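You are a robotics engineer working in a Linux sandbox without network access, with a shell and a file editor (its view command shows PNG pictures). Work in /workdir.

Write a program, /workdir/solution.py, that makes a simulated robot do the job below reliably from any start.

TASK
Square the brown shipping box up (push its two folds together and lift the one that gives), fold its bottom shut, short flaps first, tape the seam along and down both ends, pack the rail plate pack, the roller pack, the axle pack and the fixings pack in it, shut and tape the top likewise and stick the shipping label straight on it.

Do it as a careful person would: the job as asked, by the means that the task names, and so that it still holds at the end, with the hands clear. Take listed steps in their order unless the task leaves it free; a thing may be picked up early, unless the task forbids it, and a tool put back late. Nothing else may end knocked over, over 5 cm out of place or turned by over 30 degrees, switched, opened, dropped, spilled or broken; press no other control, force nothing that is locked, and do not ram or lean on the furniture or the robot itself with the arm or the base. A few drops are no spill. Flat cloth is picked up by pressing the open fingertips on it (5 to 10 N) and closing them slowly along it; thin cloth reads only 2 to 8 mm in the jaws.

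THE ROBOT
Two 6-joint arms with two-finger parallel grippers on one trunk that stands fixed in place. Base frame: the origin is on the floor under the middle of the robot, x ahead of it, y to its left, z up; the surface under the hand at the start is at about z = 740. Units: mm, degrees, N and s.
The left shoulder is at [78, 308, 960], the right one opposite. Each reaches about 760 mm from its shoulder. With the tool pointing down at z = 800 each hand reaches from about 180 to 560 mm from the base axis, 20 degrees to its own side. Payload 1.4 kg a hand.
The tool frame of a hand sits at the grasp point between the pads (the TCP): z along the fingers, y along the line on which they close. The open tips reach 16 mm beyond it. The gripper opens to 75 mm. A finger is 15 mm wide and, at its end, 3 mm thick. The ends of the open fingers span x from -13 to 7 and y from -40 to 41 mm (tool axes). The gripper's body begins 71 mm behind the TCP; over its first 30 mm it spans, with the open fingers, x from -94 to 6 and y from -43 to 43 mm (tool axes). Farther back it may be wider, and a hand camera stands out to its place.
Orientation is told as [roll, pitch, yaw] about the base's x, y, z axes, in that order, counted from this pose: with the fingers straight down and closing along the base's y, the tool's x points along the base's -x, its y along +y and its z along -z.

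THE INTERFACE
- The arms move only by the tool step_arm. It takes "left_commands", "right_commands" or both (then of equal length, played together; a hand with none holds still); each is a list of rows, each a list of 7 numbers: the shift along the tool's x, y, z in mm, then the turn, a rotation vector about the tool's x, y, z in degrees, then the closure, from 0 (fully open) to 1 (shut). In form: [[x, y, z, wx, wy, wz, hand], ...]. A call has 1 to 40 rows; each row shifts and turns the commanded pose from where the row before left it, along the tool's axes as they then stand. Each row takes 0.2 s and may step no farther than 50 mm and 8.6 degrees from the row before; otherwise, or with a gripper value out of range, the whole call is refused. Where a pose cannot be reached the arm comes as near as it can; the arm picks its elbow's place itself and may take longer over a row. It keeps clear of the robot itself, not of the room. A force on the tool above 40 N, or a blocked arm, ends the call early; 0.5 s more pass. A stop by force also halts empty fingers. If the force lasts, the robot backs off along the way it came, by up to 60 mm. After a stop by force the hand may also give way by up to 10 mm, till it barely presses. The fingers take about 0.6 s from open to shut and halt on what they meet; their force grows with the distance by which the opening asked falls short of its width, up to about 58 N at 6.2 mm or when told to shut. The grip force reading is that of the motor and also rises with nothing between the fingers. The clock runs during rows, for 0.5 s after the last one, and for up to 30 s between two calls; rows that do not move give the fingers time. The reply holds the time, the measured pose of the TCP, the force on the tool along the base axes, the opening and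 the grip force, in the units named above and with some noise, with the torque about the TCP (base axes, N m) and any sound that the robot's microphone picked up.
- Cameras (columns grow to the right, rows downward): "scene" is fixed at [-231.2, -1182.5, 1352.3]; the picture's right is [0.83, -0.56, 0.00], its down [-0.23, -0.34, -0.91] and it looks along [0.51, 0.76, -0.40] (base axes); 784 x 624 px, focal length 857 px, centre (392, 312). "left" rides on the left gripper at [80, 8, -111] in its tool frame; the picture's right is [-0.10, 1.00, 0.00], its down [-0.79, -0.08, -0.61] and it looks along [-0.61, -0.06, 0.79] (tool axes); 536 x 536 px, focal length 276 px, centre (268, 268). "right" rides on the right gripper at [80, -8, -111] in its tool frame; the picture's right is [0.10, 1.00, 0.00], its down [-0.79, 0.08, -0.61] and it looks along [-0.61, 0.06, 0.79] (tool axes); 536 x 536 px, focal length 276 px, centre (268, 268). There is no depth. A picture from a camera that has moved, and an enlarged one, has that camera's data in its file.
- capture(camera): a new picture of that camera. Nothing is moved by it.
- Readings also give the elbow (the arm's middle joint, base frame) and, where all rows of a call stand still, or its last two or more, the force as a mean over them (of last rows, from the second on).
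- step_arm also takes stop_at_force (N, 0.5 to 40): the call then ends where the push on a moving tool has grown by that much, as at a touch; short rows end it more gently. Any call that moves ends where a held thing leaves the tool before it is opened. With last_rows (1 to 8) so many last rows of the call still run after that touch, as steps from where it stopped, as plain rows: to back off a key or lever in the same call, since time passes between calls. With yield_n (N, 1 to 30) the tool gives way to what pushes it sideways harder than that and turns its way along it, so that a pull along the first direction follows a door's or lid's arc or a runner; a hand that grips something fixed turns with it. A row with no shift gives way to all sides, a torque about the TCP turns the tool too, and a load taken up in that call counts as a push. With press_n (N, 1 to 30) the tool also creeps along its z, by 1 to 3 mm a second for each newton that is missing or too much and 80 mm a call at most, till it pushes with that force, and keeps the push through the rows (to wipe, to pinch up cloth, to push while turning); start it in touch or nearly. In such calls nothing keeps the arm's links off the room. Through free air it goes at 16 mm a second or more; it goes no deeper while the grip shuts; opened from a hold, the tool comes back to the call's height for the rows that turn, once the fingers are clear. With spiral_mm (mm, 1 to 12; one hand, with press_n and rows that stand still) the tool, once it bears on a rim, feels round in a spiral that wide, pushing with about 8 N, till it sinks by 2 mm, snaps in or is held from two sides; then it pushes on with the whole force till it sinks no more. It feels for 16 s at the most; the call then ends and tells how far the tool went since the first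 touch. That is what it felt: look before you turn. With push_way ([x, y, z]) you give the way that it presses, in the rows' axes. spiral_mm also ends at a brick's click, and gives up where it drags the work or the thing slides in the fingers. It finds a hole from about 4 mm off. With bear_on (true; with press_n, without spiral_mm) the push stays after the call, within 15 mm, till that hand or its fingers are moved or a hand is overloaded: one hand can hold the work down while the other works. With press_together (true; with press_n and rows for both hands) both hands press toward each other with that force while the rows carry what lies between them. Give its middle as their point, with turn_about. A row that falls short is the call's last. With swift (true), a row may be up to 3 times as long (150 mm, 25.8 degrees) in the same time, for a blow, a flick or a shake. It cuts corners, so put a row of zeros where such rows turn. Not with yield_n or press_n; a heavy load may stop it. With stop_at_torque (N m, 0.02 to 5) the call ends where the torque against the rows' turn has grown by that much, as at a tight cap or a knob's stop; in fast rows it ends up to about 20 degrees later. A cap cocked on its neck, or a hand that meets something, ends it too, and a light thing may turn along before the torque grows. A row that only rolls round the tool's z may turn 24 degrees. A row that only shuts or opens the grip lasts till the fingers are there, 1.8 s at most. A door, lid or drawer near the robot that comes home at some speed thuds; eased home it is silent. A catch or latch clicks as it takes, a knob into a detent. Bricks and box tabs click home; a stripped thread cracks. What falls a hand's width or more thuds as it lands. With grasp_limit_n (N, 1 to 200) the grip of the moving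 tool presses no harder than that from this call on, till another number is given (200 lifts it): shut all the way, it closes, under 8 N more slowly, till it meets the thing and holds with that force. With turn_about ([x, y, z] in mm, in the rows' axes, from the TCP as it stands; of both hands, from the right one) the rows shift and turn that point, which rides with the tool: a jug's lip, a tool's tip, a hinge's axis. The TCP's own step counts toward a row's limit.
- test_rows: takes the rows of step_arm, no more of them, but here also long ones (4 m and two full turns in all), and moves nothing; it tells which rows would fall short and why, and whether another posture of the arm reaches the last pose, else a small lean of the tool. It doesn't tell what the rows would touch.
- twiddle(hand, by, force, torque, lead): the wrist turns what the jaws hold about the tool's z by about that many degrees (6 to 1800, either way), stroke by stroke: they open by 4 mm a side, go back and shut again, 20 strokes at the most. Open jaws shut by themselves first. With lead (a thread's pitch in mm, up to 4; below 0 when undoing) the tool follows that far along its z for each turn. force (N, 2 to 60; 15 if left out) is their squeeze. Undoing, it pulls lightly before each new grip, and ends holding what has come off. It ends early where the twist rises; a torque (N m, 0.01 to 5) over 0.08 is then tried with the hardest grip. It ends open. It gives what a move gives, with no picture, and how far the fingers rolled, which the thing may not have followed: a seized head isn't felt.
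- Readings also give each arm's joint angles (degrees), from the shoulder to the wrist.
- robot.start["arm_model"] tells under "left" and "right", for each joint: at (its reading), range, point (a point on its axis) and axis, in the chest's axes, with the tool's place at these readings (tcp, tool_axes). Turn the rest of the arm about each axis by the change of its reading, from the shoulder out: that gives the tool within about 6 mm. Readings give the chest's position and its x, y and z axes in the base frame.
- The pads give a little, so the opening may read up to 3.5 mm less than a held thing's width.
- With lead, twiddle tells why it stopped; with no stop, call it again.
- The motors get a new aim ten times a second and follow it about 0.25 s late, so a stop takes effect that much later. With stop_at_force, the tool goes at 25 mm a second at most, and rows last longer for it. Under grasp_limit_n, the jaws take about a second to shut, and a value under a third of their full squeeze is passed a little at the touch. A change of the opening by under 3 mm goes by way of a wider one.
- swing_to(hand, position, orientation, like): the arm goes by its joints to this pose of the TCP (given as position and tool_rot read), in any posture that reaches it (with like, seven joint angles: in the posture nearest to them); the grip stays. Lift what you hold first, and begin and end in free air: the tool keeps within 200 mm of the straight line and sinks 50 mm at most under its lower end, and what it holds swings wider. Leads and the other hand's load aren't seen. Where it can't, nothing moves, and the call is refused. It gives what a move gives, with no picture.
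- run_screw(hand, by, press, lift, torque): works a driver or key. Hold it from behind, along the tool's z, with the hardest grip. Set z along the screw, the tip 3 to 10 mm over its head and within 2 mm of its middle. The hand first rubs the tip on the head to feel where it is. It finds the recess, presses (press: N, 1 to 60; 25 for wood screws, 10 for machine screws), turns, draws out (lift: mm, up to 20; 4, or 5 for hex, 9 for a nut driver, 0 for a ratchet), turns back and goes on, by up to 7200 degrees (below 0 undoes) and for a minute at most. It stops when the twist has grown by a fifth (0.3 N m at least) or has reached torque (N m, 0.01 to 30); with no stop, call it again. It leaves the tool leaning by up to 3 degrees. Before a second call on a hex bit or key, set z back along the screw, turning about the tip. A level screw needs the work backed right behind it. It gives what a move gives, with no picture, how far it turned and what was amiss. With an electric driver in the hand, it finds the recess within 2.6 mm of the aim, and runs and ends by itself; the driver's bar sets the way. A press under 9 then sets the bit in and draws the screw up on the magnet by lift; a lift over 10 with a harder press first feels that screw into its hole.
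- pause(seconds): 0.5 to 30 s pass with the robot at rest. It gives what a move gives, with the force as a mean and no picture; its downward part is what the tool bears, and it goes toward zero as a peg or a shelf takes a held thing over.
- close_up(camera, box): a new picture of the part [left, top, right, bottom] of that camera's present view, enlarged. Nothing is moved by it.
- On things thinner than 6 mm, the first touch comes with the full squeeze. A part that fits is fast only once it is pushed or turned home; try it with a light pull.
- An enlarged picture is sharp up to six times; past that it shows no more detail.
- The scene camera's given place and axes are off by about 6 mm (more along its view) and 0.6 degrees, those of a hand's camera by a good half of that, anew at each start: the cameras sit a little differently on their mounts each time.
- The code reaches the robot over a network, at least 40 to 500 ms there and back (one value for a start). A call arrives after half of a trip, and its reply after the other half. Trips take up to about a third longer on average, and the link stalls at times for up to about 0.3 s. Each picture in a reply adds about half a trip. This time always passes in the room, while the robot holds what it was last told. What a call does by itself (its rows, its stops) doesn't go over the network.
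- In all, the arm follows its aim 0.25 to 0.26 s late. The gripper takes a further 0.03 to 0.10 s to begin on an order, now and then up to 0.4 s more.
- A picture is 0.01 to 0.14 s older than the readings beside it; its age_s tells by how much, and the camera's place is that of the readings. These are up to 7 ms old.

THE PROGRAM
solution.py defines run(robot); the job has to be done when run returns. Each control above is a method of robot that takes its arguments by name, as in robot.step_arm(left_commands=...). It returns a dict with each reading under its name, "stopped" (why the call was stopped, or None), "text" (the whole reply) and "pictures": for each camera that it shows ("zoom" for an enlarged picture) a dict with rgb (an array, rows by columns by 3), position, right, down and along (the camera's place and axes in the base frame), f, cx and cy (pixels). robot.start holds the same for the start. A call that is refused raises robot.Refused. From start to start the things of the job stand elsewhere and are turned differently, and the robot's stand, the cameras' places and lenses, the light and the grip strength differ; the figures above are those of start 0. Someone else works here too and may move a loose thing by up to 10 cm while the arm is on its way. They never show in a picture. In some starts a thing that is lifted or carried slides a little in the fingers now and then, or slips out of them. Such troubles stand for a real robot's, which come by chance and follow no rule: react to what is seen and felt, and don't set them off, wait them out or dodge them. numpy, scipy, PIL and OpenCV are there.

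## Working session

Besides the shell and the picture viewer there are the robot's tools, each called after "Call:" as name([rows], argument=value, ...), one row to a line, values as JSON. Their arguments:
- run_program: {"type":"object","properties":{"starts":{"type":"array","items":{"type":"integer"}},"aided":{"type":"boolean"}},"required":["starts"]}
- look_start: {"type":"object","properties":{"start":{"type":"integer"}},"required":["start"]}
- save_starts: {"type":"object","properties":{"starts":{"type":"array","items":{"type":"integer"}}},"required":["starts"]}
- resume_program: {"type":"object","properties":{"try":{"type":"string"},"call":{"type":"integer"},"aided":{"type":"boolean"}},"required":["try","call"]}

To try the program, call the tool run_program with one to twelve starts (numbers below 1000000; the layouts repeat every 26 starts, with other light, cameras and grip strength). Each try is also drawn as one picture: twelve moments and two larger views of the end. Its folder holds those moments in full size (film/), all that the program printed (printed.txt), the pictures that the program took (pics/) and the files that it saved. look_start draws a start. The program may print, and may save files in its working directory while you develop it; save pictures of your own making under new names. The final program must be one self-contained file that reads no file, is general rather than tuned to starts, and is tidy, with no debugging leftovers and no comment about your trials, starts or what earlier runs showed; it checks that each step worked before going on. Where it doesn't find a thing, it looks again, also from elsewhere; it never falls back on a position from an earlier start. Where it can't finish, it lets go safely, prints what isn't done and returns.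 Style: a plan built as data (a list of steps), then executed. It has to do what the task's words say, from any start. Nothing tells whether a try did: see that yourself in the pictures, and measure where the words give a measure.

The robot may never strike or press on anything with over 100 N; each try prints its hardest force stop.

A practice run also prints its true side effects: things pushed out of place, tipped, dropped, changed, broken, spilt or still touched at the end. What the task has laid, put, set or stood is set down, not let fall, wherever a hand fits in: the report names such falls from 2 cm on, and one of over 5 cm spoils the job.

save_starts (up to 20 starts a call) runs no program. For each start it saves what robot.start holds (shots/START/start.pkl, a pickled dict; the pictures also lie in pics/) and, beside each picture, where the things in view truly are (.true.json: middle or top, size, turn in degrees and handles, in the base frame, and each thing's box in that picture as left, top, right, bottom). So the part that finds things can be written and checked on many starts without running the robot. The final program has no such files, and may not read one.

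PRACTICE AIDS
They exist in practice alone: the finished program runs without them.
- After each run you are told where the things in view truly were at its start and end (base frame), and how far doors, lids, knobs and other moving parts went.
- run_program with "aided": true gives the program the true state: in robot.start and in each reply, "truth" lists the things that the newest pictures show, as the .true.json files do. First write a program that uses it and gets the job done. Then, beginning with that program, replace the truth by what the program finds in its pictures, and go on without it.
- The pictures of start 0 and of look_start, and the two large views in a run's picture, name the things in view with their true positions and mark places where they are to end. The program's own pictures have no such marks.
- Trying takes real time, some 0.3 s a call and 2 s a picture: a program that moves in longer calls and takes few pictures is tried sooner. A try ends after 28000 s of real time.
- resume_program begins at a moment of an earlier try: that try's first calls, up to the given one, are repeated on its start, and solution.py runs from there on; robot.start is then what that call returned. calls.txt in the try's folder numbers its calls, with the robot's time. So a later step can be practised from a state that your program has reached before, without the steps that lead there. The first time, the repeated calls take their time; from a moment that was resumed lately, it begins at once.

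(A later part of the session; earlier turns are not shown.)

```bash
cd /workdir && cat src/d_things.py src/g_find.py src/h_look.py
```

```text
# ---------------------------------------------------------------- the things

CARD, FLAP = 3.5, 85.0
HALF_LENGTH, HALF_WIDTH, HALF_DEPTH = 120.0, 85.0, 50.7  # from the box's middle to its creases
END_WALL = HALF_LENGTH + CARD
# A flap: the way its wall faces, that wall's distance from the middle, half the flap's width, and how much lower it is creased.
FLAPS = {"left": (180, HALF_LENGTH, 82, CARD), "right": (0, HALF_LENGTH, 82, CARD),
         "far": (90, HALF_WIDTH, 117, 0), "near": (-90, HALF_WIDTH, 117, 0)}
SHORT_REST, LONG_REST = 90.0, 53.0  # where creased flaps spring back to
FOLDS = [(0, 0, 0), (SHORT_REST, 0, 0), (SHORT_REST, LONG_REST, 0), (SHORT_REST, LONG_REST, LONG_REST), (SHORT_REST, 90, 90)]
FLAT_ENDS = (-HALF_LENGTH - 2, HALF_LENGTH + 2 * HALF_WIDTH)
PACKS = {"rail plate": vec(155, 43, 28), "roller": vec(82, 44, 30), "axle": vec(74, 40, 22), "fixings": vec(70, 46, 34)}
LABEL, LABEL_HEIGHT = vec(114, 76), 75.0
GUN_HEIGHT, HUB = 29.0, vec(-103, 62, 25)
GUN_OVER = pose((0, 72, 0), turn(EX, 180))  # half a turn about its handle
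GUN_BALLS = np.array([(0, 0, 15, 13), (0, 0, -15, 13), (-35, 15, 0, 28), (-80, 60, 0, 32), (-104, 85, 0, 32),
                      (-128, 60, 0, 32), (-104, 35, 0, 32), (-230, 36, 0, 18), (-275, 36, 0, 18)], float)


def face_up(frame):
    return frame[2, 2] > 0.5


class Box:
    """The box. Its frame lies on the table under its middle, x along it to the right and y away from the robot.

    Turns counts how often it has been rolled away from the robot by a quarter turn. The upper flaps are those on top or,
    while it lies on a wall, those toward the robot; 0 is open and 90 shut. Skew is how far its walls fall short of square.
    """

    def __init__(self, frame, turns=0, upper=None, lower=None, skew=0.0):
        self.frame, self.turns, self.lying, self.skew = frame, turns, turns % 2 == 0, skew
        self.upper, self.lower = dict(upper or dict.fromkeys(FLAPS, 0.0)), dict(lower or dict.fromkeys(FLAPS, 0.0))

    def moved(self, frame, tumbled=False):
        if tumbled and not self.lying:
            return Box(frame, self.turns + 1, self.lower, self.upper, -self.skew)
        return Box(frame, self.turns + tumbled, self.upper, self.lower, self.skew)

    def folded(self, short, far, near):
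        return Box(self.frame, self.turns, dict(left=short, right=short, far=far, near=near), self.lower, self.skew)

    @property
    def height(self):
        return HALF_WIDTH * cos(self.skew) + CARD if self.lying else HALF_DEPTH + (1.5 if self.lower["near"] > 45 else FLAP)

    @property
    def top(self):
        return self.height + HALF_DEPTH + CARD

    @property
    def middle(self):
        return self.frame @ pose(self.height * EZ, turn(EX, 90 * self.lying))

    @property
    def base(self):
        """The frame under the wall on which it lies."""
        return self.frame @ pose(-HALF_WIDTH * sin(self.skew) * EX)

    def flap(self, name, angle, lower=False):
        """The frame of a flap: on its crease, with x out of its outer face and z toward its edge."""
        facing, distance, _, drop = FLAPS[name]
        end = self.middle @ pose(rot=turn(EX, 180 * lower)) @ pose((HALF_DEPTH - drop) * EZ, turn(EZ, facing))
        skewed = turn(EZ, self.skew if lower else -self.skew)
        return end @ (pose(distance * EX, skewed) if drop else pose(distance * skewed @ EX)) @ pose(rot=turn(EY, -angle))

    def blocks(self, **angles):
        blocks = []
        for name, (_, _, half, drop) in FLAPS.items():
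            blocks.append(block(self.flap(name, 0), (0, -half - 3, drop - 2 * HALF_DEPTH), (CARD, half + 3, drop)))
            for frame in (self.flap(name, angles.get(name, self.upper[name])), self.flap(name, self.lower[name], lower=True)):
                blocks.append(block(frame, (0, -half, 0), (CARD, half, FLAP)))
        return blocks

    def hull(self):
        """Balls of no size all over it, in the frame of its middle."""
        local = apply(inverse(self.middle), np.vstack(corners(self.blocks())))
        return speckle(block(np.eye(4), local.min(axis=0), local.max(axis=0)))


def tube(base, angle):
    """The box lying on a wall, with its short walls raised by an angle."""
    return Box(base @ pose(HALF_WIDTH * cos(angle) * EX), skew=90 - max(angle, 2))


class Scene:
    """Where the things were last seen or put; doubts are other states in which the box may have been left.

    A pack's frame is its middle, with x along it; the gun's is its roller, with x toward the nose and y toward the blade;
    the feeder's lies under its label, with x along that; the instruction board's is the middle of its foot.
    """

    def __init__(self):
        self.front_edge = self.left_edge = self.box = self.box_home = self.gun = self.gun_home = self.feeder = self.board = None
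        self.packs, self.doubts = {}, []

    @property
    def table(self):
        """Which part of a map is the table."""
        return (MAP_X > self.front_edge) & (MAP_Y < self.left_edge)

    def fixtures(self):
        return [block(self.feeder, (-34, -60, 0), (86, 60, LABEL_HEIGHT)),
                block(self.board @ pose(rot=turn(EY, 27)), (-3, -215, -60), (170, 215, 305))]

    def blocks(self, *without):
        """What stands in the arms' way."""
        things = {"table": [TABLE_BLOCK], "fixtures": STAND_BLOCKS + self.fixtures(),
                  "label": [block(self.feeder, (*-LABEL / 2, 0), (*LABEL / 2, LABEL_HEIGHT + 1))],
                  **{name: [(frame, PACKS[name] / 2)] for name, frame in self.packs.items()}}
        if self.gun is not None:
            things["gun"] = [block(self.gun, (-160, -12, -GUN_HEIGHT), (12, 114, GUN_HEIGHT)), block(self.gun, (-290, 26, -16), (-160, 46, 16))]
        if self.box is not None:
            things["box"] = self.box.blocks()
        return [each for name, blocks in things.items() if name not in without for each in blocks]


# ---------------------------------------------------------------- finding the things

RING = np.array([(cos(angle), sin(angle), 0) for angle in range(0, 360, 15)])
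GUN_RED = [HUB + 36.2 * RING, vec(-226, 36, 0) + CUBE * (64, 9.5, 15.5)]  # its hub and its handle
GUN_ROLL = np.vstack([HUB * (1, 1, side) + 53 * RING for side in (1, -1)])
# How it may lie after a fall, from the point of the table under its handle's middle.
GUN_UPSIDE_DOWN = pose((226, -36, GUN_HEIGHT - 2)) @ GUN_OVER
GUN_ON_EDGE = pose(33 * EZ, turn(EY, -21.5) @ turn(EX, -90)) @ pose((226, -36, 0))
SHADOWS = block(np.eye(4), (0, -1500, TABLE - 8), (1500, 1500, TABLE + 8))  # so near the table the box's outline is not to be trusted


def fit_on_table(pictures, colour, solids, guesses, blocks, reaches=(14, 7, 4, 3), least=0.45):
    """Shifts and turns frames on their level till the solids in them fit the pictures.

    Gives the best, with a liking for upright ones, or None if none fits."""
    best = None
    for guess in (guess for guess in guesses if guess is not None):

        def placed(numbers, frame=guess):
            return pose(frame[:3, 3] + (*numbers[:2], 0), turn(EZ, numbers[2]) @ frame[:3, :3])

        liking = 0.8 + 0.2 * abs(guess[2, 2])
        if least > 0.86 * liking:
            break
        numbers, borne, unsure = fit(pictures, colour, lambda numbers: [apply(placed(numbers), solid) for solid in solids],
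                                     (0, 0, 0), (15, 15, 15), reaches, blocks)
        if borne * liking > least and max(unsure) < 7:
            best, least = placed(numbers), borne * liking
    return best


def find_in_hand(picture, colour, solids, grip):
    """The tool's pose in the frame of what it holds, which may have slid or swung between the pads; None if that is not there."""
    tool = picture.camera @ inverse(MOUNTS[picture.arm.side] @ small_pose(picture.arm.errors[12:]))

    def shape(six):
        return [apply(tool @ small_pose(six) @ inverse(grip), solid) for solid in solids]

    fits = [fit([picture], colour, shape, (0, 0, 0, 0, swing, 0), (8, 1, 4, 1, 10, 1), (16, 8, 4, 3)) for swing in (0, -25, 25)]
    six, borne, _ = max(fits, key=lambda found: found[1] - abs(found[0][4]) / 300)
    return grip @ inverse(small_pose(six)) if borne > 0.45 else None


def find_flat(pictures, blocks, last):
    return fit_on_table(pictures, "card", flat_shape((0, 0, 0)) - TABLE * EZ, (last, spot_flat(pictures)), blocks, least=0.65)


def find_pack(pictures, name, blocks, last, area):
    """Finds a pack that lies flat, lies on its side or stands on its end."""

    def guesses():
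        yield last
        for attitude in (np.eye(3), turn(EX, 90), turn(EY, 90)):
            half = np.abs(attitude @ PACKS[name]) / 2
            view = np.fmin(*(top_view(pictures, lambda picture: picture.filled(name), share * half[2], blocks) for share in (0.3, 1.7)))
            frame = match(view, [(*-half[:2], *half[:2])], [(*-half[:2] - 20, *half[:2] + 20)], range(0, 180, 10), area)
            yield from (frame @ pose(half[2] * EZ, turn(EZ, yaw) @ attitude) for yaw in (0, 35, -35, 70, -70))

    return fit_on_table(pictures, name, [CUBE * PACKS[name] / 2], guesses(), blocks, (20, 12, 6, 4, 3))


def colour_share(pictures, colour, points, blocks):
    """The share of some points that have a colour where the pictures show them."""
    seen = [sample(picture.mask(colour), picture.project(points)[0])[picture.sees(points, blocks)] for picture in pictures]
    return np.concatenate([[0], *seen]).mean()


def find_gun(pictures, blocks, last, area):
    """Finds the gun by its red hub and handle or, as it may have fallen any way up, by its handle and by where its roll is."""
    red, reaches = top_view(pictures, lambda picture: picture.mask("gun"), 48, blocks), (20, 12, 6, 4, 3)
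    lasts = [] if last is None else [last]
    frame = match(red, [(49, -2, 103, 52), (-110, -12, 18, 12)], [(20, -30, 132, 78), (-130, -40, 30, 40)], range(-180, 180, 8), area)
    gun = fit_on_table(pictures, "gun", GUN_RED, filter(face_up, [*lasts, frame @ pose((180, -36, GUN_HEIGHT))]), blocks, reaches, 0.65)
    if gun is not None and colour_share(pictures, "gun", apply(gun, HUB + 25 * RING), blocks) > 0.3:
        return gun

    def merit(gun):
        return np.prod([fit(pictures, colour, lambda shift: [apply(gun, solid) + shift], np.zeros(3), (3, 3, 3), (6, 3), blocks)[1]
                        for colour, solid in (("gun", GUN_RED[1]), ("tape", GUN_ROLL))])

    frame = match(red, [(-55, -9, 0, 9), (0, -9, 55, 9)], [(-75, -40, 75, 40)], range(0, 180, 6), area)
    guesses = lasts + [frame @ pose(rot=turn(EZ, yaw)) @ rest for rest in (GUN_UPSIDE_DOWN, GUN_ON_EDGE) for yaw in (0, 180)]
    guns = [gun for gun in (fit_on_table(pictures, "gun", GUN_RED[1:], [guess], blocks, (32, *reaches)) for guess in guesses) if gun is not None]
    guns += [gun @ GUN_OVER for gun in guns if abs(gun[2, 2]) > 0.9]
    return max([(0.22, None)] + [(merit(gun) / (1 + face_up(gun)), gun) for gun in guns], key=lambda pair: pair[0])[1]


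def fit_box(pictures, box, blocks):
    """The box, with its skew and half-open flaps, that fits the pictures near a guess, and the share of its outline that they bear out."""
    ajar = [name for name, angle in box.upper.items() if 5 < angle < 85]

    def state(numbers):
        return Box(flat_pose(*numbers[:2], TABLE, numbers[2]), box.turns, {**box.upper, **dict(zip(ajar, numbers[4:]))}, box.lower, numbers[3])

    guess = vec(*place_of(box.frame), box.skew, *(box.upper[name] for name in ajar))
    spread = (30, 30, 10, 1 if box.turns else 8, *(10 if box.upper[name] > 15 else 2 for name in ajar))
    fits = []
    for reaches in ((16, 10, 5, 3), (50, 32, 20, 10, 5, 3)):
        if not fits or fits[0][1] < 0.85 or max(fits[0][2][:3]) > 4:
            fits.append(fit(pictures, "card", lambda numbers: corners(state(numbers).blocks()), guess, spread, reaches, [*blocks, SHADOWS]))
    numbers, borne, unsure = max(fits, key=lambda found: found[1])
    doubt = unsure ** 2 / (unsure ** 2 + 16 + (numbers - guess) ** 2 / 4)
    expected = borne > 0.9 and norm((numbers - guess)[:3]) < 12
    return state(numbers + doubt * (guess - numbers)), borne * (max(unsure[:3]) < (20 if expected else 10))


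def find_box(pictures, guesses, blocks):
    """Tries some guesses, the likeliest first, where they are and then wherever the pictures show most card."""

    def tried(guess, frame):
        box, borne = fit_box(pictures, guess.moved(frame), blocks)
        return borne - 0.15 * strayed(guess.frame, box.frame, 30, 10) - 0.04 * (guess is not guesses[0]), box

    def spot(guess):
        half = np.abs(apply(inverse(guess.frame), np.vstack(corners(guess.blocks())))).max(axis=0)[:2]
        view = np.minimum(*(top_view(pictures, lambda picture: picture.mask("card"), share * guess.height, blocks) for share in (0.2, 1.8)))
        return match(view, [(*-half, *half)], [(*-half - 30, *half + 30)], place_of(guess.frame)[2] + np.arange(-40, 41, 8))

    flats, others = [guess for guess in guesses if guess.skew > 85], [guess for guess in guesses if guess.skew <= 85]
    found = [(0.53, None)] + [tried(guess, guess.frame) for guess in others]
    if max(merit for merit, _ in found) < 0.65:
        base = find_flat(pictures, blocks, flats[0].base) if flats else None
        if base is not None:
            return tube(base, 0)
        found += [tried(guess, spot(guess)) for guess in others]
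    return max(found, key=lambda pair: pair[0])[1]


def brightness(picture):
    return np.log(picture.hsv[..., 2] + 10)


def find_feeder(pictures, last, area):
    """Finds the white label on the dark feeder."""
    frame = match(top_view(pictures, brightness, LABEL_HEIGHT), [(*-LABEL / 2, *LABEL / 2)], [(-30, -58, 82, 58)], range(-72, 73, 6), area)
    return fit_on_table(pictures, "white", [CUBE[::2] * (*LABEL / 2, 0) + LABEL_HEIGHT * EZ], (last, frame), (), (8, 5, 3, 3))


def bare_table(picture):
    """Where a picture has the table's cool grey."""
    smooth = cv2.GaussianBlur(picture.rgb, (0, 0), 1.5)
    tint = (smooth[..., 2] - smooth[..., 0]) / (smooth.mean(axis=2) + 10)
    return np.float32((tint > 0.025) & (tint < 0.2) & (smooth[..., 1] > 85))


def find_board(table, flat):
    """Finds the foot of the instruction board, behind the box."""
    behind = (MAP_X > flat[0, 3] + 140) & (np.abs(MAP_Y - apply(flat, HALF_WIDTH * EX)[1]) < 200)
    return match(-table, [(0, -210, 50, 210)], [(-24, -210, 0, 210)], range(-30, 31, 3), behind)


def find_table_edges(table):
    """The table's front and left edge."""
    bare = np.nan_to_num(table) > 0.6
    front = MAP_X[0][np.argmax(bare.mean(axis=0) > 0.25)]
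    return front, MAP_Y[::-1, 0][np.argmax(bare[::-1, (MAP_X[0] > front) & (MAP_X[0] < front + 300)].mean(axis=1) > 0.6)]


# ---------------------------------------------------------------- looking

# Joint angles. Those of the survey differ enough to show up the errors of all joints; the lookouts are high above everything.
SURVEY = {"left": [(-30, 42, 52, 76, -39, 103), (-65, 25, 109, 19, 28, 95), (-26, 28, 129, -53, -37, 83),
                   (-49, -20, 148, -15, 14, 22), (-32, 25, 136, -57, -67, -65), (-52, 47, 55, 58, -10, -72), (19, -10, 113, 80, -41, -90)],
          "right": [(-28, 41, 74, 80, 28, -53), (-69, -7, 147, -1, 65, -95), (-33, 26, 113, 53, 58, 98),
                    (43, -16, 97, 79, -29, 102), (56, -6, 147, 9, -51, 89), (51, 30, 97, 71, -46, -94)]}
LOOKOUTS = {"left": [(-8, -3, 81, 77, 0, 0), (-35, -10, 80, 76, 0, 0), (19, -10, 111, 79, -41, -90), (5, 12, 70, 70, -40, 60),
                     (-20, -15, 103, 66, 25, 67), (13, -18, 89, 78, -26, -92)],
            "right": [(-25, -3, 81, 77, 0, 0), (15, -10, 80, 76, 0, 0), (45, -15, 107, 73, -30, -101), (-50, 25, 70, 55, 45, -60),
                      (-60, 5, 75, 70, 15, 0), (-18, -17, 108, 76, -18, -35)]}
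# Where things may stand before they have been seen.
UNSEEN = STAND_BLOCKS + [block(np.eye(4), (130, -1500, 0), (1500, 1500, 830)), block(np.eye(4), (615, -1500, 0), (1500, 1500, 1020)),
                         block(np.eye(4), (-500, 560, 0), (1500, 1500, 2000))]


def lookout(arm, number=0):
    return arm.tool(LOOKOUTS[arm.side][number] + arm.errors[:6])


def obstacles(job, arm):
    return UNSEEN if job.scene.feeder is None else job.scene.blocks(arm.load.name)


def make_way(job, arm):
    """Takes the other arm out of this one's way."""
    other = job.rig.other(arm)
    if strayed(job.rig.aim[other], lookout(other), 20, 5):
        job.rig.travel(other, lookout(other), job.scene.blocks())


def views(job, first, roam=True):
    """Some pictures, then ever more new ones: from where the cameras are and, if the hands may roam, from the lookouts."""
    yield first
    yield [job.eyes.shoot(arm) for arm in (None, *job.rig.arms)]
    pictures = []
    for number in range(len(LOOKOUTS["left"]) * roam):
        for arm in job.rig.arms:
            job.rig.travel(arm, lookout(arm, number), obstacles(job, arm), 0 if number and not job.rig.squeeze[arm] else None)
        pictures += [job.eyes.shoot(arm) for arm in (None, *job.rig.arms)]
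        yield pictures


def seek(job, name, first, finder, roam=True):
    for pictures in views(job, first, roam):
        found = finder(pictures)
        if found is not None:
            return found
    raise Trouble("the %s is not to be seen" % name)


def peer(job, arm, point, way):
    """A picture of a point by an arm's camera, from as near to one direction as the arm can come."""
    rig, blocks, chance = job.rig, job.scene.blocks(), np.random.default_rng(0)
    others = rig.other(arm).shape(rig.at(rig.other(arm)))[0]
    for spread in np.linspace(0, 0.6, 900):
        out = unit(unit(way) + chance.normal(0, spread, 3))
        tool = pose(point + chance.uniform(230, 360) * out, tool_axes(-out, chance.normal(size=3)) @ turn(EX, -22)) @ inverse(MOUNTS[arm.side])
        if rig.room(arm, tool, blocks, others) > 25:
            rig.travel(arm, tool, blocks)
            break
    return job.eyes.shoot(arm)


def close_look(job, blocks):
    return job.eyes.look(np.vstack([speckle(each) for each in blocks])[:, :3])


def see_pack(job, name, pictures=None, roam=True):
    scene = job.scene
    last = scene.packs.get(name, np.eye(4))
    found = seek(job, name + " pack", pictures or close_look(job, [(last, PACKS[name] / 2)]),
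                 lambda pictures: find_pack(pictures, name, scene.blocks(name, "table", "label"), last, scene.table), roam)
    scene.packs[name] = pose(found[:3, 3], turn(EZ, 180 * (found[:3, 0] @ last[:3, 0] < 0)) @ found[:3, :3])
    return scene.packs[name]


def see_gun(job, pictures=None, roam=True):
    scene = job.scene
    scene.gun = seek(job, "tape gun", pictures or job.eyes.look(apply(scene.gun, np.vstack(GUN_RED))),
                     lambda pictures: find_gun(pictures, scene.blocks("gun", "table"), scene.gun, scene.table), roam)
    return scene.gun


def see_box(job, pictures=None, roam=True):
    scene = job.scene
    scene.box = seek(job, "box", pictures or close_look(job, scene.box.blocks()),
                     lambda pictures: find_box(pictures, (scene.box, *scene.doubts), scene.blocks("box", "table")), roam)
    scene.doubts = []
    return scene.box


def expect_box(job):
    """Makes sure that the box still is as it was."""
    last, box = job.scene.box, see_box(job, roam=False)
    if strayed(last.frame, box.frame, 20, 7):
        raise Trouble("the box is no longer where it was")
    return box


def survey(job):
    """Looks at the table from many sides, which tells the errors of the arms and cameras and where everything is."""
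    rig, eyes, scene = job.rig, job.eyes, job.scene
    for arm in rig.arms:
        rig.travel(arm, lookout(arm), UNSEEN, 0)
    pictures = [eyes.shoot()]
    for arm in rig.arms:
        for joints in SURVEY[arm.side] + LOOKOUTS[arm.side][:1]:
            rig.travel(arm, arm.tool(vec(*joints)), UNSEEN)
            pictures.append(eyes.shoot(arm))
    pictures.append(eyes.shoot())
    flat = calibrate(eyes, pictures)
    if flat is None:
        raise Trouble("the flat box is not to be seen")
    table = top_view(pictures, bare_table, 0)
    scene.box, scene.board, (scene.front_edge, scene.left_edge) = tube(flat, 0), find_board(table, flat), find_table_edges(table)
    scene.feeder = seek(job, "label", pictures[1:-1], lambda pictures: find_feeder(pictures, None, scene.table))
    see_gun(job, pictures[1:-1])
    for name in PACKS:
        see_pack(job, name, pictures[1:-1])
    calibrate(eyes, pictures, scene.blocks("box", "table"))  # now it is known what hides parts of the box
    scene.gun_home = scene.gun
```

```bash
cd /workdir && cat src/j_packs.py src/m_flaps.py
```

```text
# ---------------------------------------------------------------- the packs
# They wait on the left, clear of the work, and go into the middle of the box in two stacks, which leaves the short flaps room to bend.
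# The long pack lies toward one end, so that the flap at the other can be bent past it.

STACKS = {"rail plate": (25, 27, None), "roller": (0, -27, None), "axle": (0, -27, "roller"), "fixings": (0, 27, "rail plate")}
WAITING_LINE, HOVER = 150.0, 52.0
DEPTHS = (1, 0.8, 0.6, 0.3, 0.15)


def pack_grip(name, flip, tilt, shift=0.0, lean=0.0):
    """The tool's pose, in a pack's frame, when it holds the pack across its width."""
    tips = (shift, 0, 8 + 26 * abs(sin(lean)) - PACKS[name][2] / 2)
    return pose(rot=turn(EZ, 180 * flip)) @ tip_at(tips, turn(EX, lean) @ turn(EY, -tilt) @ TOOL_DOWN)


def pack_load(name, grip):
    length, _, height = PACKS[name]
    return Load(name, grip, 1.2, balls=[(x * (length - height) / 2, y, 0, height / 2) for x in (-1, -0.5, 0, 0.5, 1) for y in (-8, 8)])


def squared(grip):
    """What becomes of a leaning grip when the jaws have turned the pack square to them."""
    return pose(grip[:3, 3], tool_axes(grip[:3, 2] * (1, 0, 1), EY * grip[1, 1]))


def above(tool, up=HOVER):
    """A pose from which the fingers come down to another without straying along the line on which they close."""
    return shifted(tool, up * (EZ - tool[2, 1] * tool[:3, 1]))


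def pick_cases(scene, name, tool):
    return [(each, scene.blocks(name)) for each in (tool, above(tool))]


def any_grip(job, name):
    """An arm and a grip with which a pack can be taken where it lies, and the room that they have."""
    frame, found = job.scene.packs[name], []
    for arm in job.rig.arms:
        for flip in (0, 1):
            numbers, room = best_posture(arm, lambda *numbers: pick_cases(job.scene, name, frame @ pack_grip(name, flip, *numbers)),
                                         [(-15, 8, 48), (-8, 0, 8), (-12, 0, 12)], PACKS[name][1] + 20, tries=40)
            found.append((arm, pack_grip(name, flip, *numbers), room))
    return max(found, key=lambda way: way[2] + 25 * (way[0] is job.rig.left))


def take_pack(job, name, arm, grip):
    rig, scene = job.rig, job.scene
    last, width = scene.packs[name], PACKS[name][1]
    rig.travel(arm, above(last @ grip), scene.blocks(), width + 24)
    if strayed(last, see_pack(job, name, roam=False), 15, 12):
        raise Trouble("the %s pack is no longer where it was" % name)
    tool = scene.packs[name] @ grip
    arm.opening = max(width + vec(24, 18, 12), key=lambda opening: min(5, clearances(arm.shape(tool, opening)[0][:12], scene.blocks(name, "table")).min()))
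    rig.move({arm: above(tool, 32)}, rest=1)
    rig.move({arm: rig.settle(arm, above(tool, 32)) @ tool}, rest=1)
    if abs(rig.grip(arm, 45) + 2 - width) > 6:
        raise Trouble("the fingers have missed the %s pack" % name)
    along, _, up = (inverse(scene.packs[name]) @ rig.at(arm))[:3, 3]
    arm.load = pack_load(name, squared(pose((along, grip[1, 3], up), grip[:3, :3])))
    rig.move({arm: above(tool)}, rest=1)


def check_pack_in_hand(job, arm):
    name = arm.load.name
    grip = find_in_hand(job.eyes.shoot(arm), name, [CUBE * PACKS[name] / 2], arm.load.grip)
    if grip is None:
        raise Trouble("the %s pack has slipped" % name)
    if strayed(grip, arm.load.grip, 14, 8):
        raise Trouble("the %s pack has turned in the fingers" % name)
    arm.load = pack_load(name, grip)


def release_pack(job, arm, place):
    """Sets the pack down at a place just under it."""
    rig, width = job.rig, PACKS[arm.load.name][1]
    tool = place @ arm.load.grip
    rig.move({arm: shifted(tool, 10 * EZ)}, rest=1)
    tool = rig.settle(arm, shifted(tool, 10 * EZ)) @ tool
    rig.move({arm: shifted(tool, -2 * EZ)}, speed=60, rest=1)
    arm.load = Load()
    rig.move({arm: tool})
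    rig.jaws(arm, width + 11)


def lay_flat(job, name):
    """Tips a pack over if it has come to rest on its side or its end."""
    rig, scene, last = job.rig, job.scene, job.scene.packs[name]
    high, wide = abs(last[2, :3] @ PACKS[name]), PACKS[name][2]
    if abs(last[2, 2]) > 0.5:
        return

    def tipping(angle, back, flip, way, tilt, lean):
        edge = flat_pose(*last[:2, 3], TABLE + angle / 20, heading(last[:3, 2]) + 90 + 180 * flip) @ pose(way * wide / 2 * EY, turn(EX, -way * angle))
        return edge @ tip_at((0, -way * wide / 2, high - 18), turn(EX, way * lean) @ turn(EY, -tilt) @ TOOL_DOWN) @ pose(-back * EZ)

    def plan(arm, *manner):
        posture, room = best_posture(arm, lambda *posture: [(tipping(*stage, *manner, *posture), scene.blocks(name)) for stage in itertools.product((48, 0), (0, HOVER))],
                                     [(-15, 8, 45), (0, 0, 8)], wide + 20, tries=40)
        return room, arm, (*manner, *posture)

    room, arm, manner = max((plan(*each) for each in itertools.product(rig.arms, (0, 1), (1, -1))), key=lambda found: found[0])
    if room < -4:
        raise Trouble("no hand can tip the %s pack over" % name)
    make_way(job, arm)
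    rig.travel(arm, tipping(0, HOVER, *manner), scene.blocks(), wide + 24)
    if strayed(last, see_pack(job, name, roam=False), 8, 8):
        raise Trouble("the %s pack is no longer where it was" % name)
    rig.move({arm: tipping(0, 0, *manner)}, rest=1)
    rig.grip(arm, 20)
    rig.move({arm: [tipping(angle, 0, *manner) for angle in (16, 32, 48)]}, rest=1)
    rig.jaws(arm, wide + 20)
    rig.move({arm: tipping(48, HOVER, *manner)}, speed=40, rest=1)
    if abs(see_pack(job, name)[2, 2]) < 0.5:
        raise Trouble("the %s pack still does not lie flat" % name)


def waiting_place(job, name, arm, grip):
    """The free place farthest from the work where an arm can put a pack, and the left one can take it again."""
    scene, left = job.scene, job.rig.left

    def needs(frame, half):
        fingers = [(x, side * (half[1] + 12), 0, 9) for x in (-14, 0, 14) for side in (-1, 1)]
        return moved_balls(frame, np.vstack([speckle((np.eye(4), half * (1, 1, 0))) + (0, 0, 0, 7), fingers]))

    half, blocks, places = PACKS[name] / 2, scene.blocks(name, "table"), []
    others = np.vstack([(0, 0, 0, 0)] + [needs(frame, PACKS[other] / 2) for other, frame in scene.packs.items() if other != name])
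    for x, y, skew in itertools.product(range(240, 600, 14), range(0, int(scene.left_edge) - 25, 14), (0, -20, 20, -45, 45)):
        out = vec(x, y) - ARM_BASE["left"][:2]
        place = flat_pose(x, y, TABLE + half[2], heading(out) + skew)
        outline = apply(place, CUBE * half)
        if norm(out) > 265 and outline[:, 0].min() > scene.front_edge + 12 and outline[:, 1].max() < scene.left_edge - 14:
            places.append((min(outline[:, 1].min(), WAITING_LINE + 15) + 0.08 * min(y, 390) - 0.08 * abs(norm(out) - 330) - 0.2 * abs(skew), place))
    for _, place in sorted(places, key=lambda pair: -pair[0]):
        if min(clearances(others, [(place, half)]).min(), clearances(needs(place, half), blocks).min()) > 2:
            for turned in (place, place @ pose(rot=turn(EZ, 180))):
                if min(posture_room(each, pick_cases(scene, name, tool), 70) for each, tool in ((arm, turned @ grip), (left, place @ pack_grip(name, 0, 14)))) > 6:
                    return turned
    raise Trouble("there is no free place for the %s pack" % name)


def set_pack_aside(job, name):
    rig, scene = job.rig, job.scene
    lay_flat(job, name)
    arm, grip, room = any_grip(job, name)
    if room < -4:
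        raise Trouble("no hand can take the %s pack" % name)
    place = waiting_place(job, name, arm, squared(grip))
    make_way(job, arm)
    take_pack(job, name, arm, grip)
    rig.travel(arm, above(place @ arm.load.grip), scene.blocks(name))
    scene.packs[name] = place
    check_pack_in_hand(job, arm)
    release_pack(job, arm, place)
    rig.move({arm: above(rig.aim[arm])}, rest=1)
    see_pack(job, name)


def clear_work_place(job):
    """Moves the packs that lie where the box and the hands will have to go, and the others too if they take up too much room."""
    scene, moves = job.scene, dict.fromkeys(PACKS, 0)

    def in_the_way(name):
        return apply(scene.packs[name], CUBE * PACKS[name] / 2)[:, 1].min() < WAITING_LINE - 12

    while any(in_the_way(name) for name in PACKS):
        names = ([name for name in PACKS if in_the_way(name) and moves[name] < 2] or [name for name in PACKS if not moves[name] and any_grip(job, name)[2] > 4]
                 or [name for name in PACKS if in_the_way(name) and moves[name] < 3])
        if not names:
            return
        name = next((name for name in sorted(names, key=moves.get) if any_grip(job, name)[2] > 4), names[0])
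        set_pack_aside(job, name)
        moves[name] += 1


def place_in_box(box, name):
    along, across, under = STACKS[name]
    return box.frame @ pose((along, across, 2 * CARD + PACKS[name][2] / 2 + (PACKS[under][2] if under else 0)))


def plan_lowering(job, name):
    """The grip with which the left hand can reach a pack's place in the box, and the pack's poses on its way there from above (1)."""
    scene, blocks = job.scene, job.scene.blocks(name)

    def lowering(share, lean, lean_x, lean_y):
        place, high = place_in_box(scene.box, name), ramp(share, (0.3, 1), (0, 1))
        rise = TABLE + scene.box.top + FLAP + 28 + PACKS[name][2] / 2 - place[2, 3]
        return place @ pose((0, STACKS[name][1] * ramp(share, (0.2, 0.6), (0, -0.6)), share * rise), from_rotvec((lean + high * (lean_y - lean), high * lean_x, 0)))

    def cases(tilt, shift, *leans):
        return [(lowering(share, *leans) @ pack_grip(name, 0, tilt, shift), blocks) for share in (0, 1, 0.3, 0.65)]

    tilt, shift, *leans = choose(job.rig.left, cases, [(0, 10, 18), (-10, 2, 16), (-10, 0, 10), (-25, 0, 10), (-10, 0, 25)], PACKS[name][1] + 12)
    return pack_grip(name, 0, tilt, shift), lambda share: lowering(share, *leans)


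def leave_in_box(job, lowering):
    rig, left = job.rig, job.rig.left
    name, grip = left.load.name, left.load.grip
    release_pack(job, left, lowering(0))
    job.scene.packs.pop(name, None)
    rig.move({left: [lowering(share) @ grip for share in DEPTHS[::-1]]}, speed=150, rest=1)


def put_in_box(job, name):
    rig, scene, left = job.rig, job.scene, job.rig.left
    if name not in scene.packs:
        return
    lay_flat(job, name)
    grip, lowering = plan_lowering(job, name)

    def room(frame):
        return posture_room(left, pick_cases(scene, name, frame @ grip), PACKS[name][1] + 20)

    def best_way_round():
        return max((scene.packs[name] @ pose(rot=turn(EZ, angle)) for angle in (0, 180)), key=room)

    if room(best_way_round()) < 2:
        set_pack_aside(job, name)
    scene.packs[name] = best_way_round()
    swept = np.vstack([left.shape(lowering(share) @ grip)[0] for share in (0, 1)])
    rig.travel(rig.right, lookout(rig.right, int(between(swept, rig.right.shape(lookout(rig.right, 1))[0]) > 45)), scene.blocks())
    take_pack(job, name, left, grip)
    rig.travel(left, lowering(1) @ left.load.grip, scene.blocks(name))
    check_pack_in_hand(job, left)
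    expect_box(job)
    rig.move({left: [lowering(share) @ left.load.grip for share in DEPTHS]})
    leave_in_box(job, lowering)


def centre_in_box(job, name):
    """Looks for a pack in the box, and shifts it if it is in the way of a short flap."""
    rig, scene, left = job.rig, job.scene, job.rig.left
    grip, lowering = plan_lowering(job, name)
    if strayed(rig.aim[left], lowering(1) @ grip, 30, 15):
        rig.travel(left, lowering(1) @ grip, scene.blocks(), PACKS[name][1] + 11)
    for _ in range(3):
        picture = job.eyes.shoot(left)
        place = place_in_box(see_box(job, [picture], roam=False), name)
        found = fit_on_table([picture], name, [CUBE * PACKS[name] / 2], [place], scene.blocks("table"), (20, 12, 6, 4, 3), least=0.3)
        if found is None or strayed(place, found, 25, 10):
            floor = apply(scene.box.frame, [(u, v, 25) for u in range(-116, 117, 4) for v in range(-80, 81, 4)])
            if sample(picture.mask(name) * (picture.rgb @ COLOURS[name][4] > 35), picture.project(floor)[0]).sum() < 15:
                raise Trouble("the %s pack is not in the box" % name)
            return
        if abs((inverse(place) @ found)[0, 3]) < (3 if STACKS[name][2] else 5):
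            return
        rig.move({left: [lowering(share) @ grip for share in (*DEPTHS, 0)]}, rest=1)
        rig.grip(left, 45)
        left.load = pack_load(name, shifted(grip, ((inverse(found) @ rig.at(left))[0, 3] - grip[0, 3]) * EX))
        leave_in_box(job, lowering)


# ---------------------------------------------------------------- folding the flaps

FINGER_EDGES = [(vec(x, 3 * side, 16), vec(slope_x, slope_y * side, -1))
                for x, slope_x, slope_y in ((7, 0, 0.32), (-8, -0.6, 0.2)) for side in (1, -1)]
# Two leans and a roll, as a long flap begins to fold and as it ends; with other rolls its edge would catch in the fingers' hollow.
LONG_POSTURES = {"far": [(15, 39, 55), (-15, -4, 25), (-70, -42, -15), (20, 34, 50), (0, 11, 30), (-35, -12, 15)],
                 "near": [(-10, 10, 35), (10, 28, 45), (-115, -75, -48), (15, 25, 45), (20, 35, 45), (-10, 20, 50)]}
BRACE_POSTURES = {"far": [(15, 39, 60), (-25, -8, 20), (-70, -30, 15)], "near": [(-10, 15, 50), (40, 52, 65), (-90, 0, 90)]}
BRACE_DEPTHS = {"far": 22.0, "near": 14.0}


def divider(box, at=0.0, above=0.0):
    """An imagined wall across the top of the box that keeps two hands apart."""
    return block(box.frame, (at - 3, -200, box.top + above), (at + 3, 200, box.top + 200))


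def on_flap(rig, box, arm, name):
    """How far a flap is folded, to judge by the fingertips on it, and how far they are from its crease."""
    out, _, up = apply(inverse(box.flap(name, 0)), rig.tip(arm))
    return heading((up, -out)) + heading((math.hypot(out, up), 7)), math.hypot(out, up)


def spread_long_flaps(job):
    """Bends both long flaps outward, against each other, so that the short ones can pass between them."""
    rig, box = job.rig, job.scene.box

    def inside(arm, out, up, force, *lean):
        tool = box.frame @ tip_at((18 * arm.outward, -out * arm.outward, box.top + up), pointing(*arm.outward * vec(*lean)))
        return arm.pressing(tool, -force * arm.outward * box.frame[:3, 1])

    blocks, leans = job.scene.blocks("box") + box.blocks(far=-15, near=-15) + [divider(box)], {}
    for arm in rig.arms:
        leans[arm] = choose(arm, lambda *lean: [(inside(arm, *stage, 0, *lean), blocks) for stage in ((52, 105), (52, 62), (100, 58))], [(-50, -35, -20), (-20, 0, 10), (60, 88, 110)])
        rig.travel(arm, inside(arm, 52, 105, 0, *leans[arm]), job.scene.blocks(), 0)
    for stages in ([(52, 62, 0), (82, 62, 0), (100, 58, 3.5)], [(70, 62, 0), (60, 110, 0)]):
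        rig.move({arm: [inside(arm, *stage, *leans[arm]) for stage in stages] for arm in rig.arms}, speed=60, rest=6)


def short_flap_pose(box, arm, angle, away, early, late, lean_y, roll, aside):
    flap = box.flap(arm.side, angle)
    axes = box.frame[:3, :3] @ pointing(-arm.outward * ramp(angle, (0, 120), (early, late)), lean_y, roll * arm.outward)
    return touching(apply(flap, (CARD + away, aside, ramp(angle, (0, 60, 140), (58, 62, 70)))), flap[:3, 0], axes)


def fold_short_flaps(job):
    """Bends both short flaps deep into the box, against each other, so that they come to rest level."""
    rig, box = job.rig, job.scene.box
    blocks, postures = job.scene.blocks("box") + [divider(box)], {}
    for arm in rig.arms:
        checks = [(angle, away, blocks + box.blocks(**{arm.side: angle})) for angle, away in ((140, 0), (90, 0), (0, 0), (0, 35))]
        postures[arm] = choose(arm, lambda *posture: [(short_flap_pose(box, arm, angle, away, *posture), near) for angle, away, near in checks],
                               [(30, 40, 55), (18, 26, 36), (-8, 5, 20), (45, 85, 100), (-25, 0, 25)])
        rig.travel(arm, short_flap_pose(box, arm, 0, 35, *postures[arm]), job.scene.blocks(), 0)
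    box = expect_box(job)

    def bend(stages):
        rig.move({arm: [arm.pressing(short_flap_pose(box, arm, angle, away, *postures[arm]), -force * box.flap(arm.side, angle)[:3, 0])
                        for angle, away, force in stages] for arm in rig.arms}, rest=1)

    def reached():
        return min(on_flap(rig, box, arm, arm.side)[0] for arm in rig.arms)

    bend([(angle, 0, angle * 0.06) for angle in range(0, 41, 10)])
    if reached() < 15:
        bend([(0, 0, 0), (0, 35, 0)])
        spread_long_flaps(job)
        raise Trouble("a short flap is held back")
    bend([(angle, 0, ramp(angle, (90, 110), (2.4, 3.5))) for angle in range(50, 141, 10)])
    bend([(140, 0, 6)])
    rig.wait(12)
    deepest = reached()
    bend([(120, 0, 0), (100, 0, 0), (80, 0, 0), (60, 0, 0), (40, 40, 0)])
    box.upper.update(left=SHORT_REST, right=SHORT_REST)
    box.skew = 0.0
    see_box(job)
    if deepest < 120:
        raise Trouble("a short flap has not gone down far enough")


def long_flap_pose(box, arm, name, angle, away, depth, *posture):
    """The pose in which the side of the fingers bears on a long flap's edge, and the way in which they push it."""
    early, late = np.reshape(posture, (2, 3))
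    lean_x, lean_y, roll = early + ramp(angle, (15, 90), (0, 1)) * (late - early * (1, 1, 0))
    axes = box.frame[:3, :3] @ pointing(-arm.outward * lean_x, lean_y, roll)
    wall, flap = box.flap(name, 0)[:3, :3], box.flap(name, angle)
    slope = max(angle, *(heading((wall.T @ axes @ way)[::-2] * (1, -1)) for _, way in FINGER_EDGES))
    normal = wall @ vec(cos(slope), 0, sin(slope))
    corner = min((corner for corner, _ in FINGER_EDGES), key=lambda corner: normal @ axes @ corner)
    edge = apply(flap, (CARD, 0, FLAP)) - 20 * box.frame[:3, 0]
    return tip_at(edge + wall @ vec(sin(slope), 0, -cos(slope)) * depth + away * normal, axes, corner), -normal


def unless_too_steep(tool, push):
    """Sinks a pose, so that it will not be chosen, if the fingers would ride up over an upright edge in it."""
    excess = max(0.0, -push[2] - sin(32))
    return shifted(tool, -EZ * (200 * excess + 20 * (excess > 0)))


def plan_long_flap(job, arm, name):
    box, blocks = job.scene.box, job.scene.blocks("box")
    checks = [(angle, away, depth, blocks + box.blocks(**{name: angle}))
              for angle, away, depth in ((0, 0, 20), (90, 0, 20), (0, 25, 20), (15, 0, 36), (50, 0, 20))]

    def cases(*posture):
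        for angle, away, depth, near in checks:
            tool, push = long_flap_pose(box, arm, name, angle, away, depth, *posture)
            yield tool if angle else unless_too_steep(tool, push), near

    posture = choose(arm, cases, LONG_POSTURES[name], tries=200)
    return lambda angle, away=0, depth=20: long_flap_pose(job.scene.box, arm, name, angle, away, depth, *posture)


def plan_bracing(job, arm, wall, others):
    """As for a long flap, but with the fingers on the upper edge of the wall under it."""

    def bracing(away, *lean):
        tool, push = long_flap_pose(job.scene.box, arm, wall, 0, away, BRACE_DEPTHS[wall], *lean, *lean)
        return shifted(tool, -FLAP * EZ), push

    blocks = job.scene.blocks()
    posture = choose(arm, lambda *lean: [(unless_too_steep(*bracing(away, *lean)), blocks, others) for away in (0, 30)], BRACE_POSTURES[wall])
    return lambda away: bracing(away, *posture)


def push_long_flap(job, arm, name, way, rest, toward):
    """Folds a long flap with no more force than it takes. The other hand meets that force, and feels where the box is."""
    rig, box = job.rig, job.scene.box
    other, frame, force, angle = rig.other(arm), box.frame, 3.5, ramp(box.upper[name], (10, 50), (0, 40))
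    depth = 20 + angle / 6
    rig.move({arm: [way(angle, 15, depth)[0], way(angle, 0, depth)[0]], other: rest}, speed=70, rest=1)
    for _ in range(20):
        push = way(min(angle + 6, 90))[1] * force
        rig.move({arm: arm.pressing(way(min(angle + ramp(force, (7, 10), (12, 5)), 92), 0, depth)[0], push),
                  other: other.pressing(rest, toward * norm(level(push)) / norm(level(toward)))}, speed=70, rest=1)
        box.frame = shifted(frame, frame[:3, 1] * (toward @ (rig.tip(other) - apply(rest, TIP))) / (toward @ frame[:3, 1]))
        before, (angle, radius) = angle, on_flap(rig, box, arm, name)
        force = min(16.0 if angle - before < 22 else 4.5, max(2.5, force + ramp(angle - before, (2, 10, 14, 22), (1.8, 0, 0, -1.8))))
        depth = max(12.0, depth - max(0.0, 56 - radius) / 2)
        if not 36 < radius < FLAP or angle > 105:
            break
        if angle > 84:
            return
    rig.move({arm: [rig.at(arm), shifted(rig.at(arm), (TABLE + box.top + FLAP + 10 - rig.tip(arm)[2]) * EZ)], other: rest})
    raise Trouble("the %s flap does not fold" % name)


def fold_long_flap(job, name):
    """One hand folds a long flap and holds it down till its crease has set, while the other backs the opposite wall."""
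    rig, scene = job.rig, job.scene
    arm, other, wall = (*rig.arms, "near") if name == "far" else (*rig.arms[::-1], "far")
    way = plan_long_flap(job, arm, name)
    bracing = plan_bracing(job, other, wall, np.vstack([arm.shape(way(angle)[0], 0)[0] for angle in (0, 50, 90)]))
    rig.travel(other, bracing(30)[0], scene.blocks(), 0)
    rig.travel(arm, way(0, 25)[0], scene.blocks(), 0)
    box = expect_box(job)
    push_long_flap(job, arm, name, way, *bracing(0))
    rig.move({arm: arm.pressing(way(90, 0, 22)[0], -10 * EZ), other: bracing(0)[0]})
    rig.wait(15)
    rig.move({arm: [way(angle, away, 22)[0] for angle, away in ((70, 0), (50, 0), (45, 30))], other: bracing(30)[0]}, rest=2)
    scene.doubts = [box.moved(box.frame)]
    box.upper[name] = LONG_REST
    if see_box(job).upper[name] < 40:
        raise Trouble("the %s flap springs back too far" % name)
```

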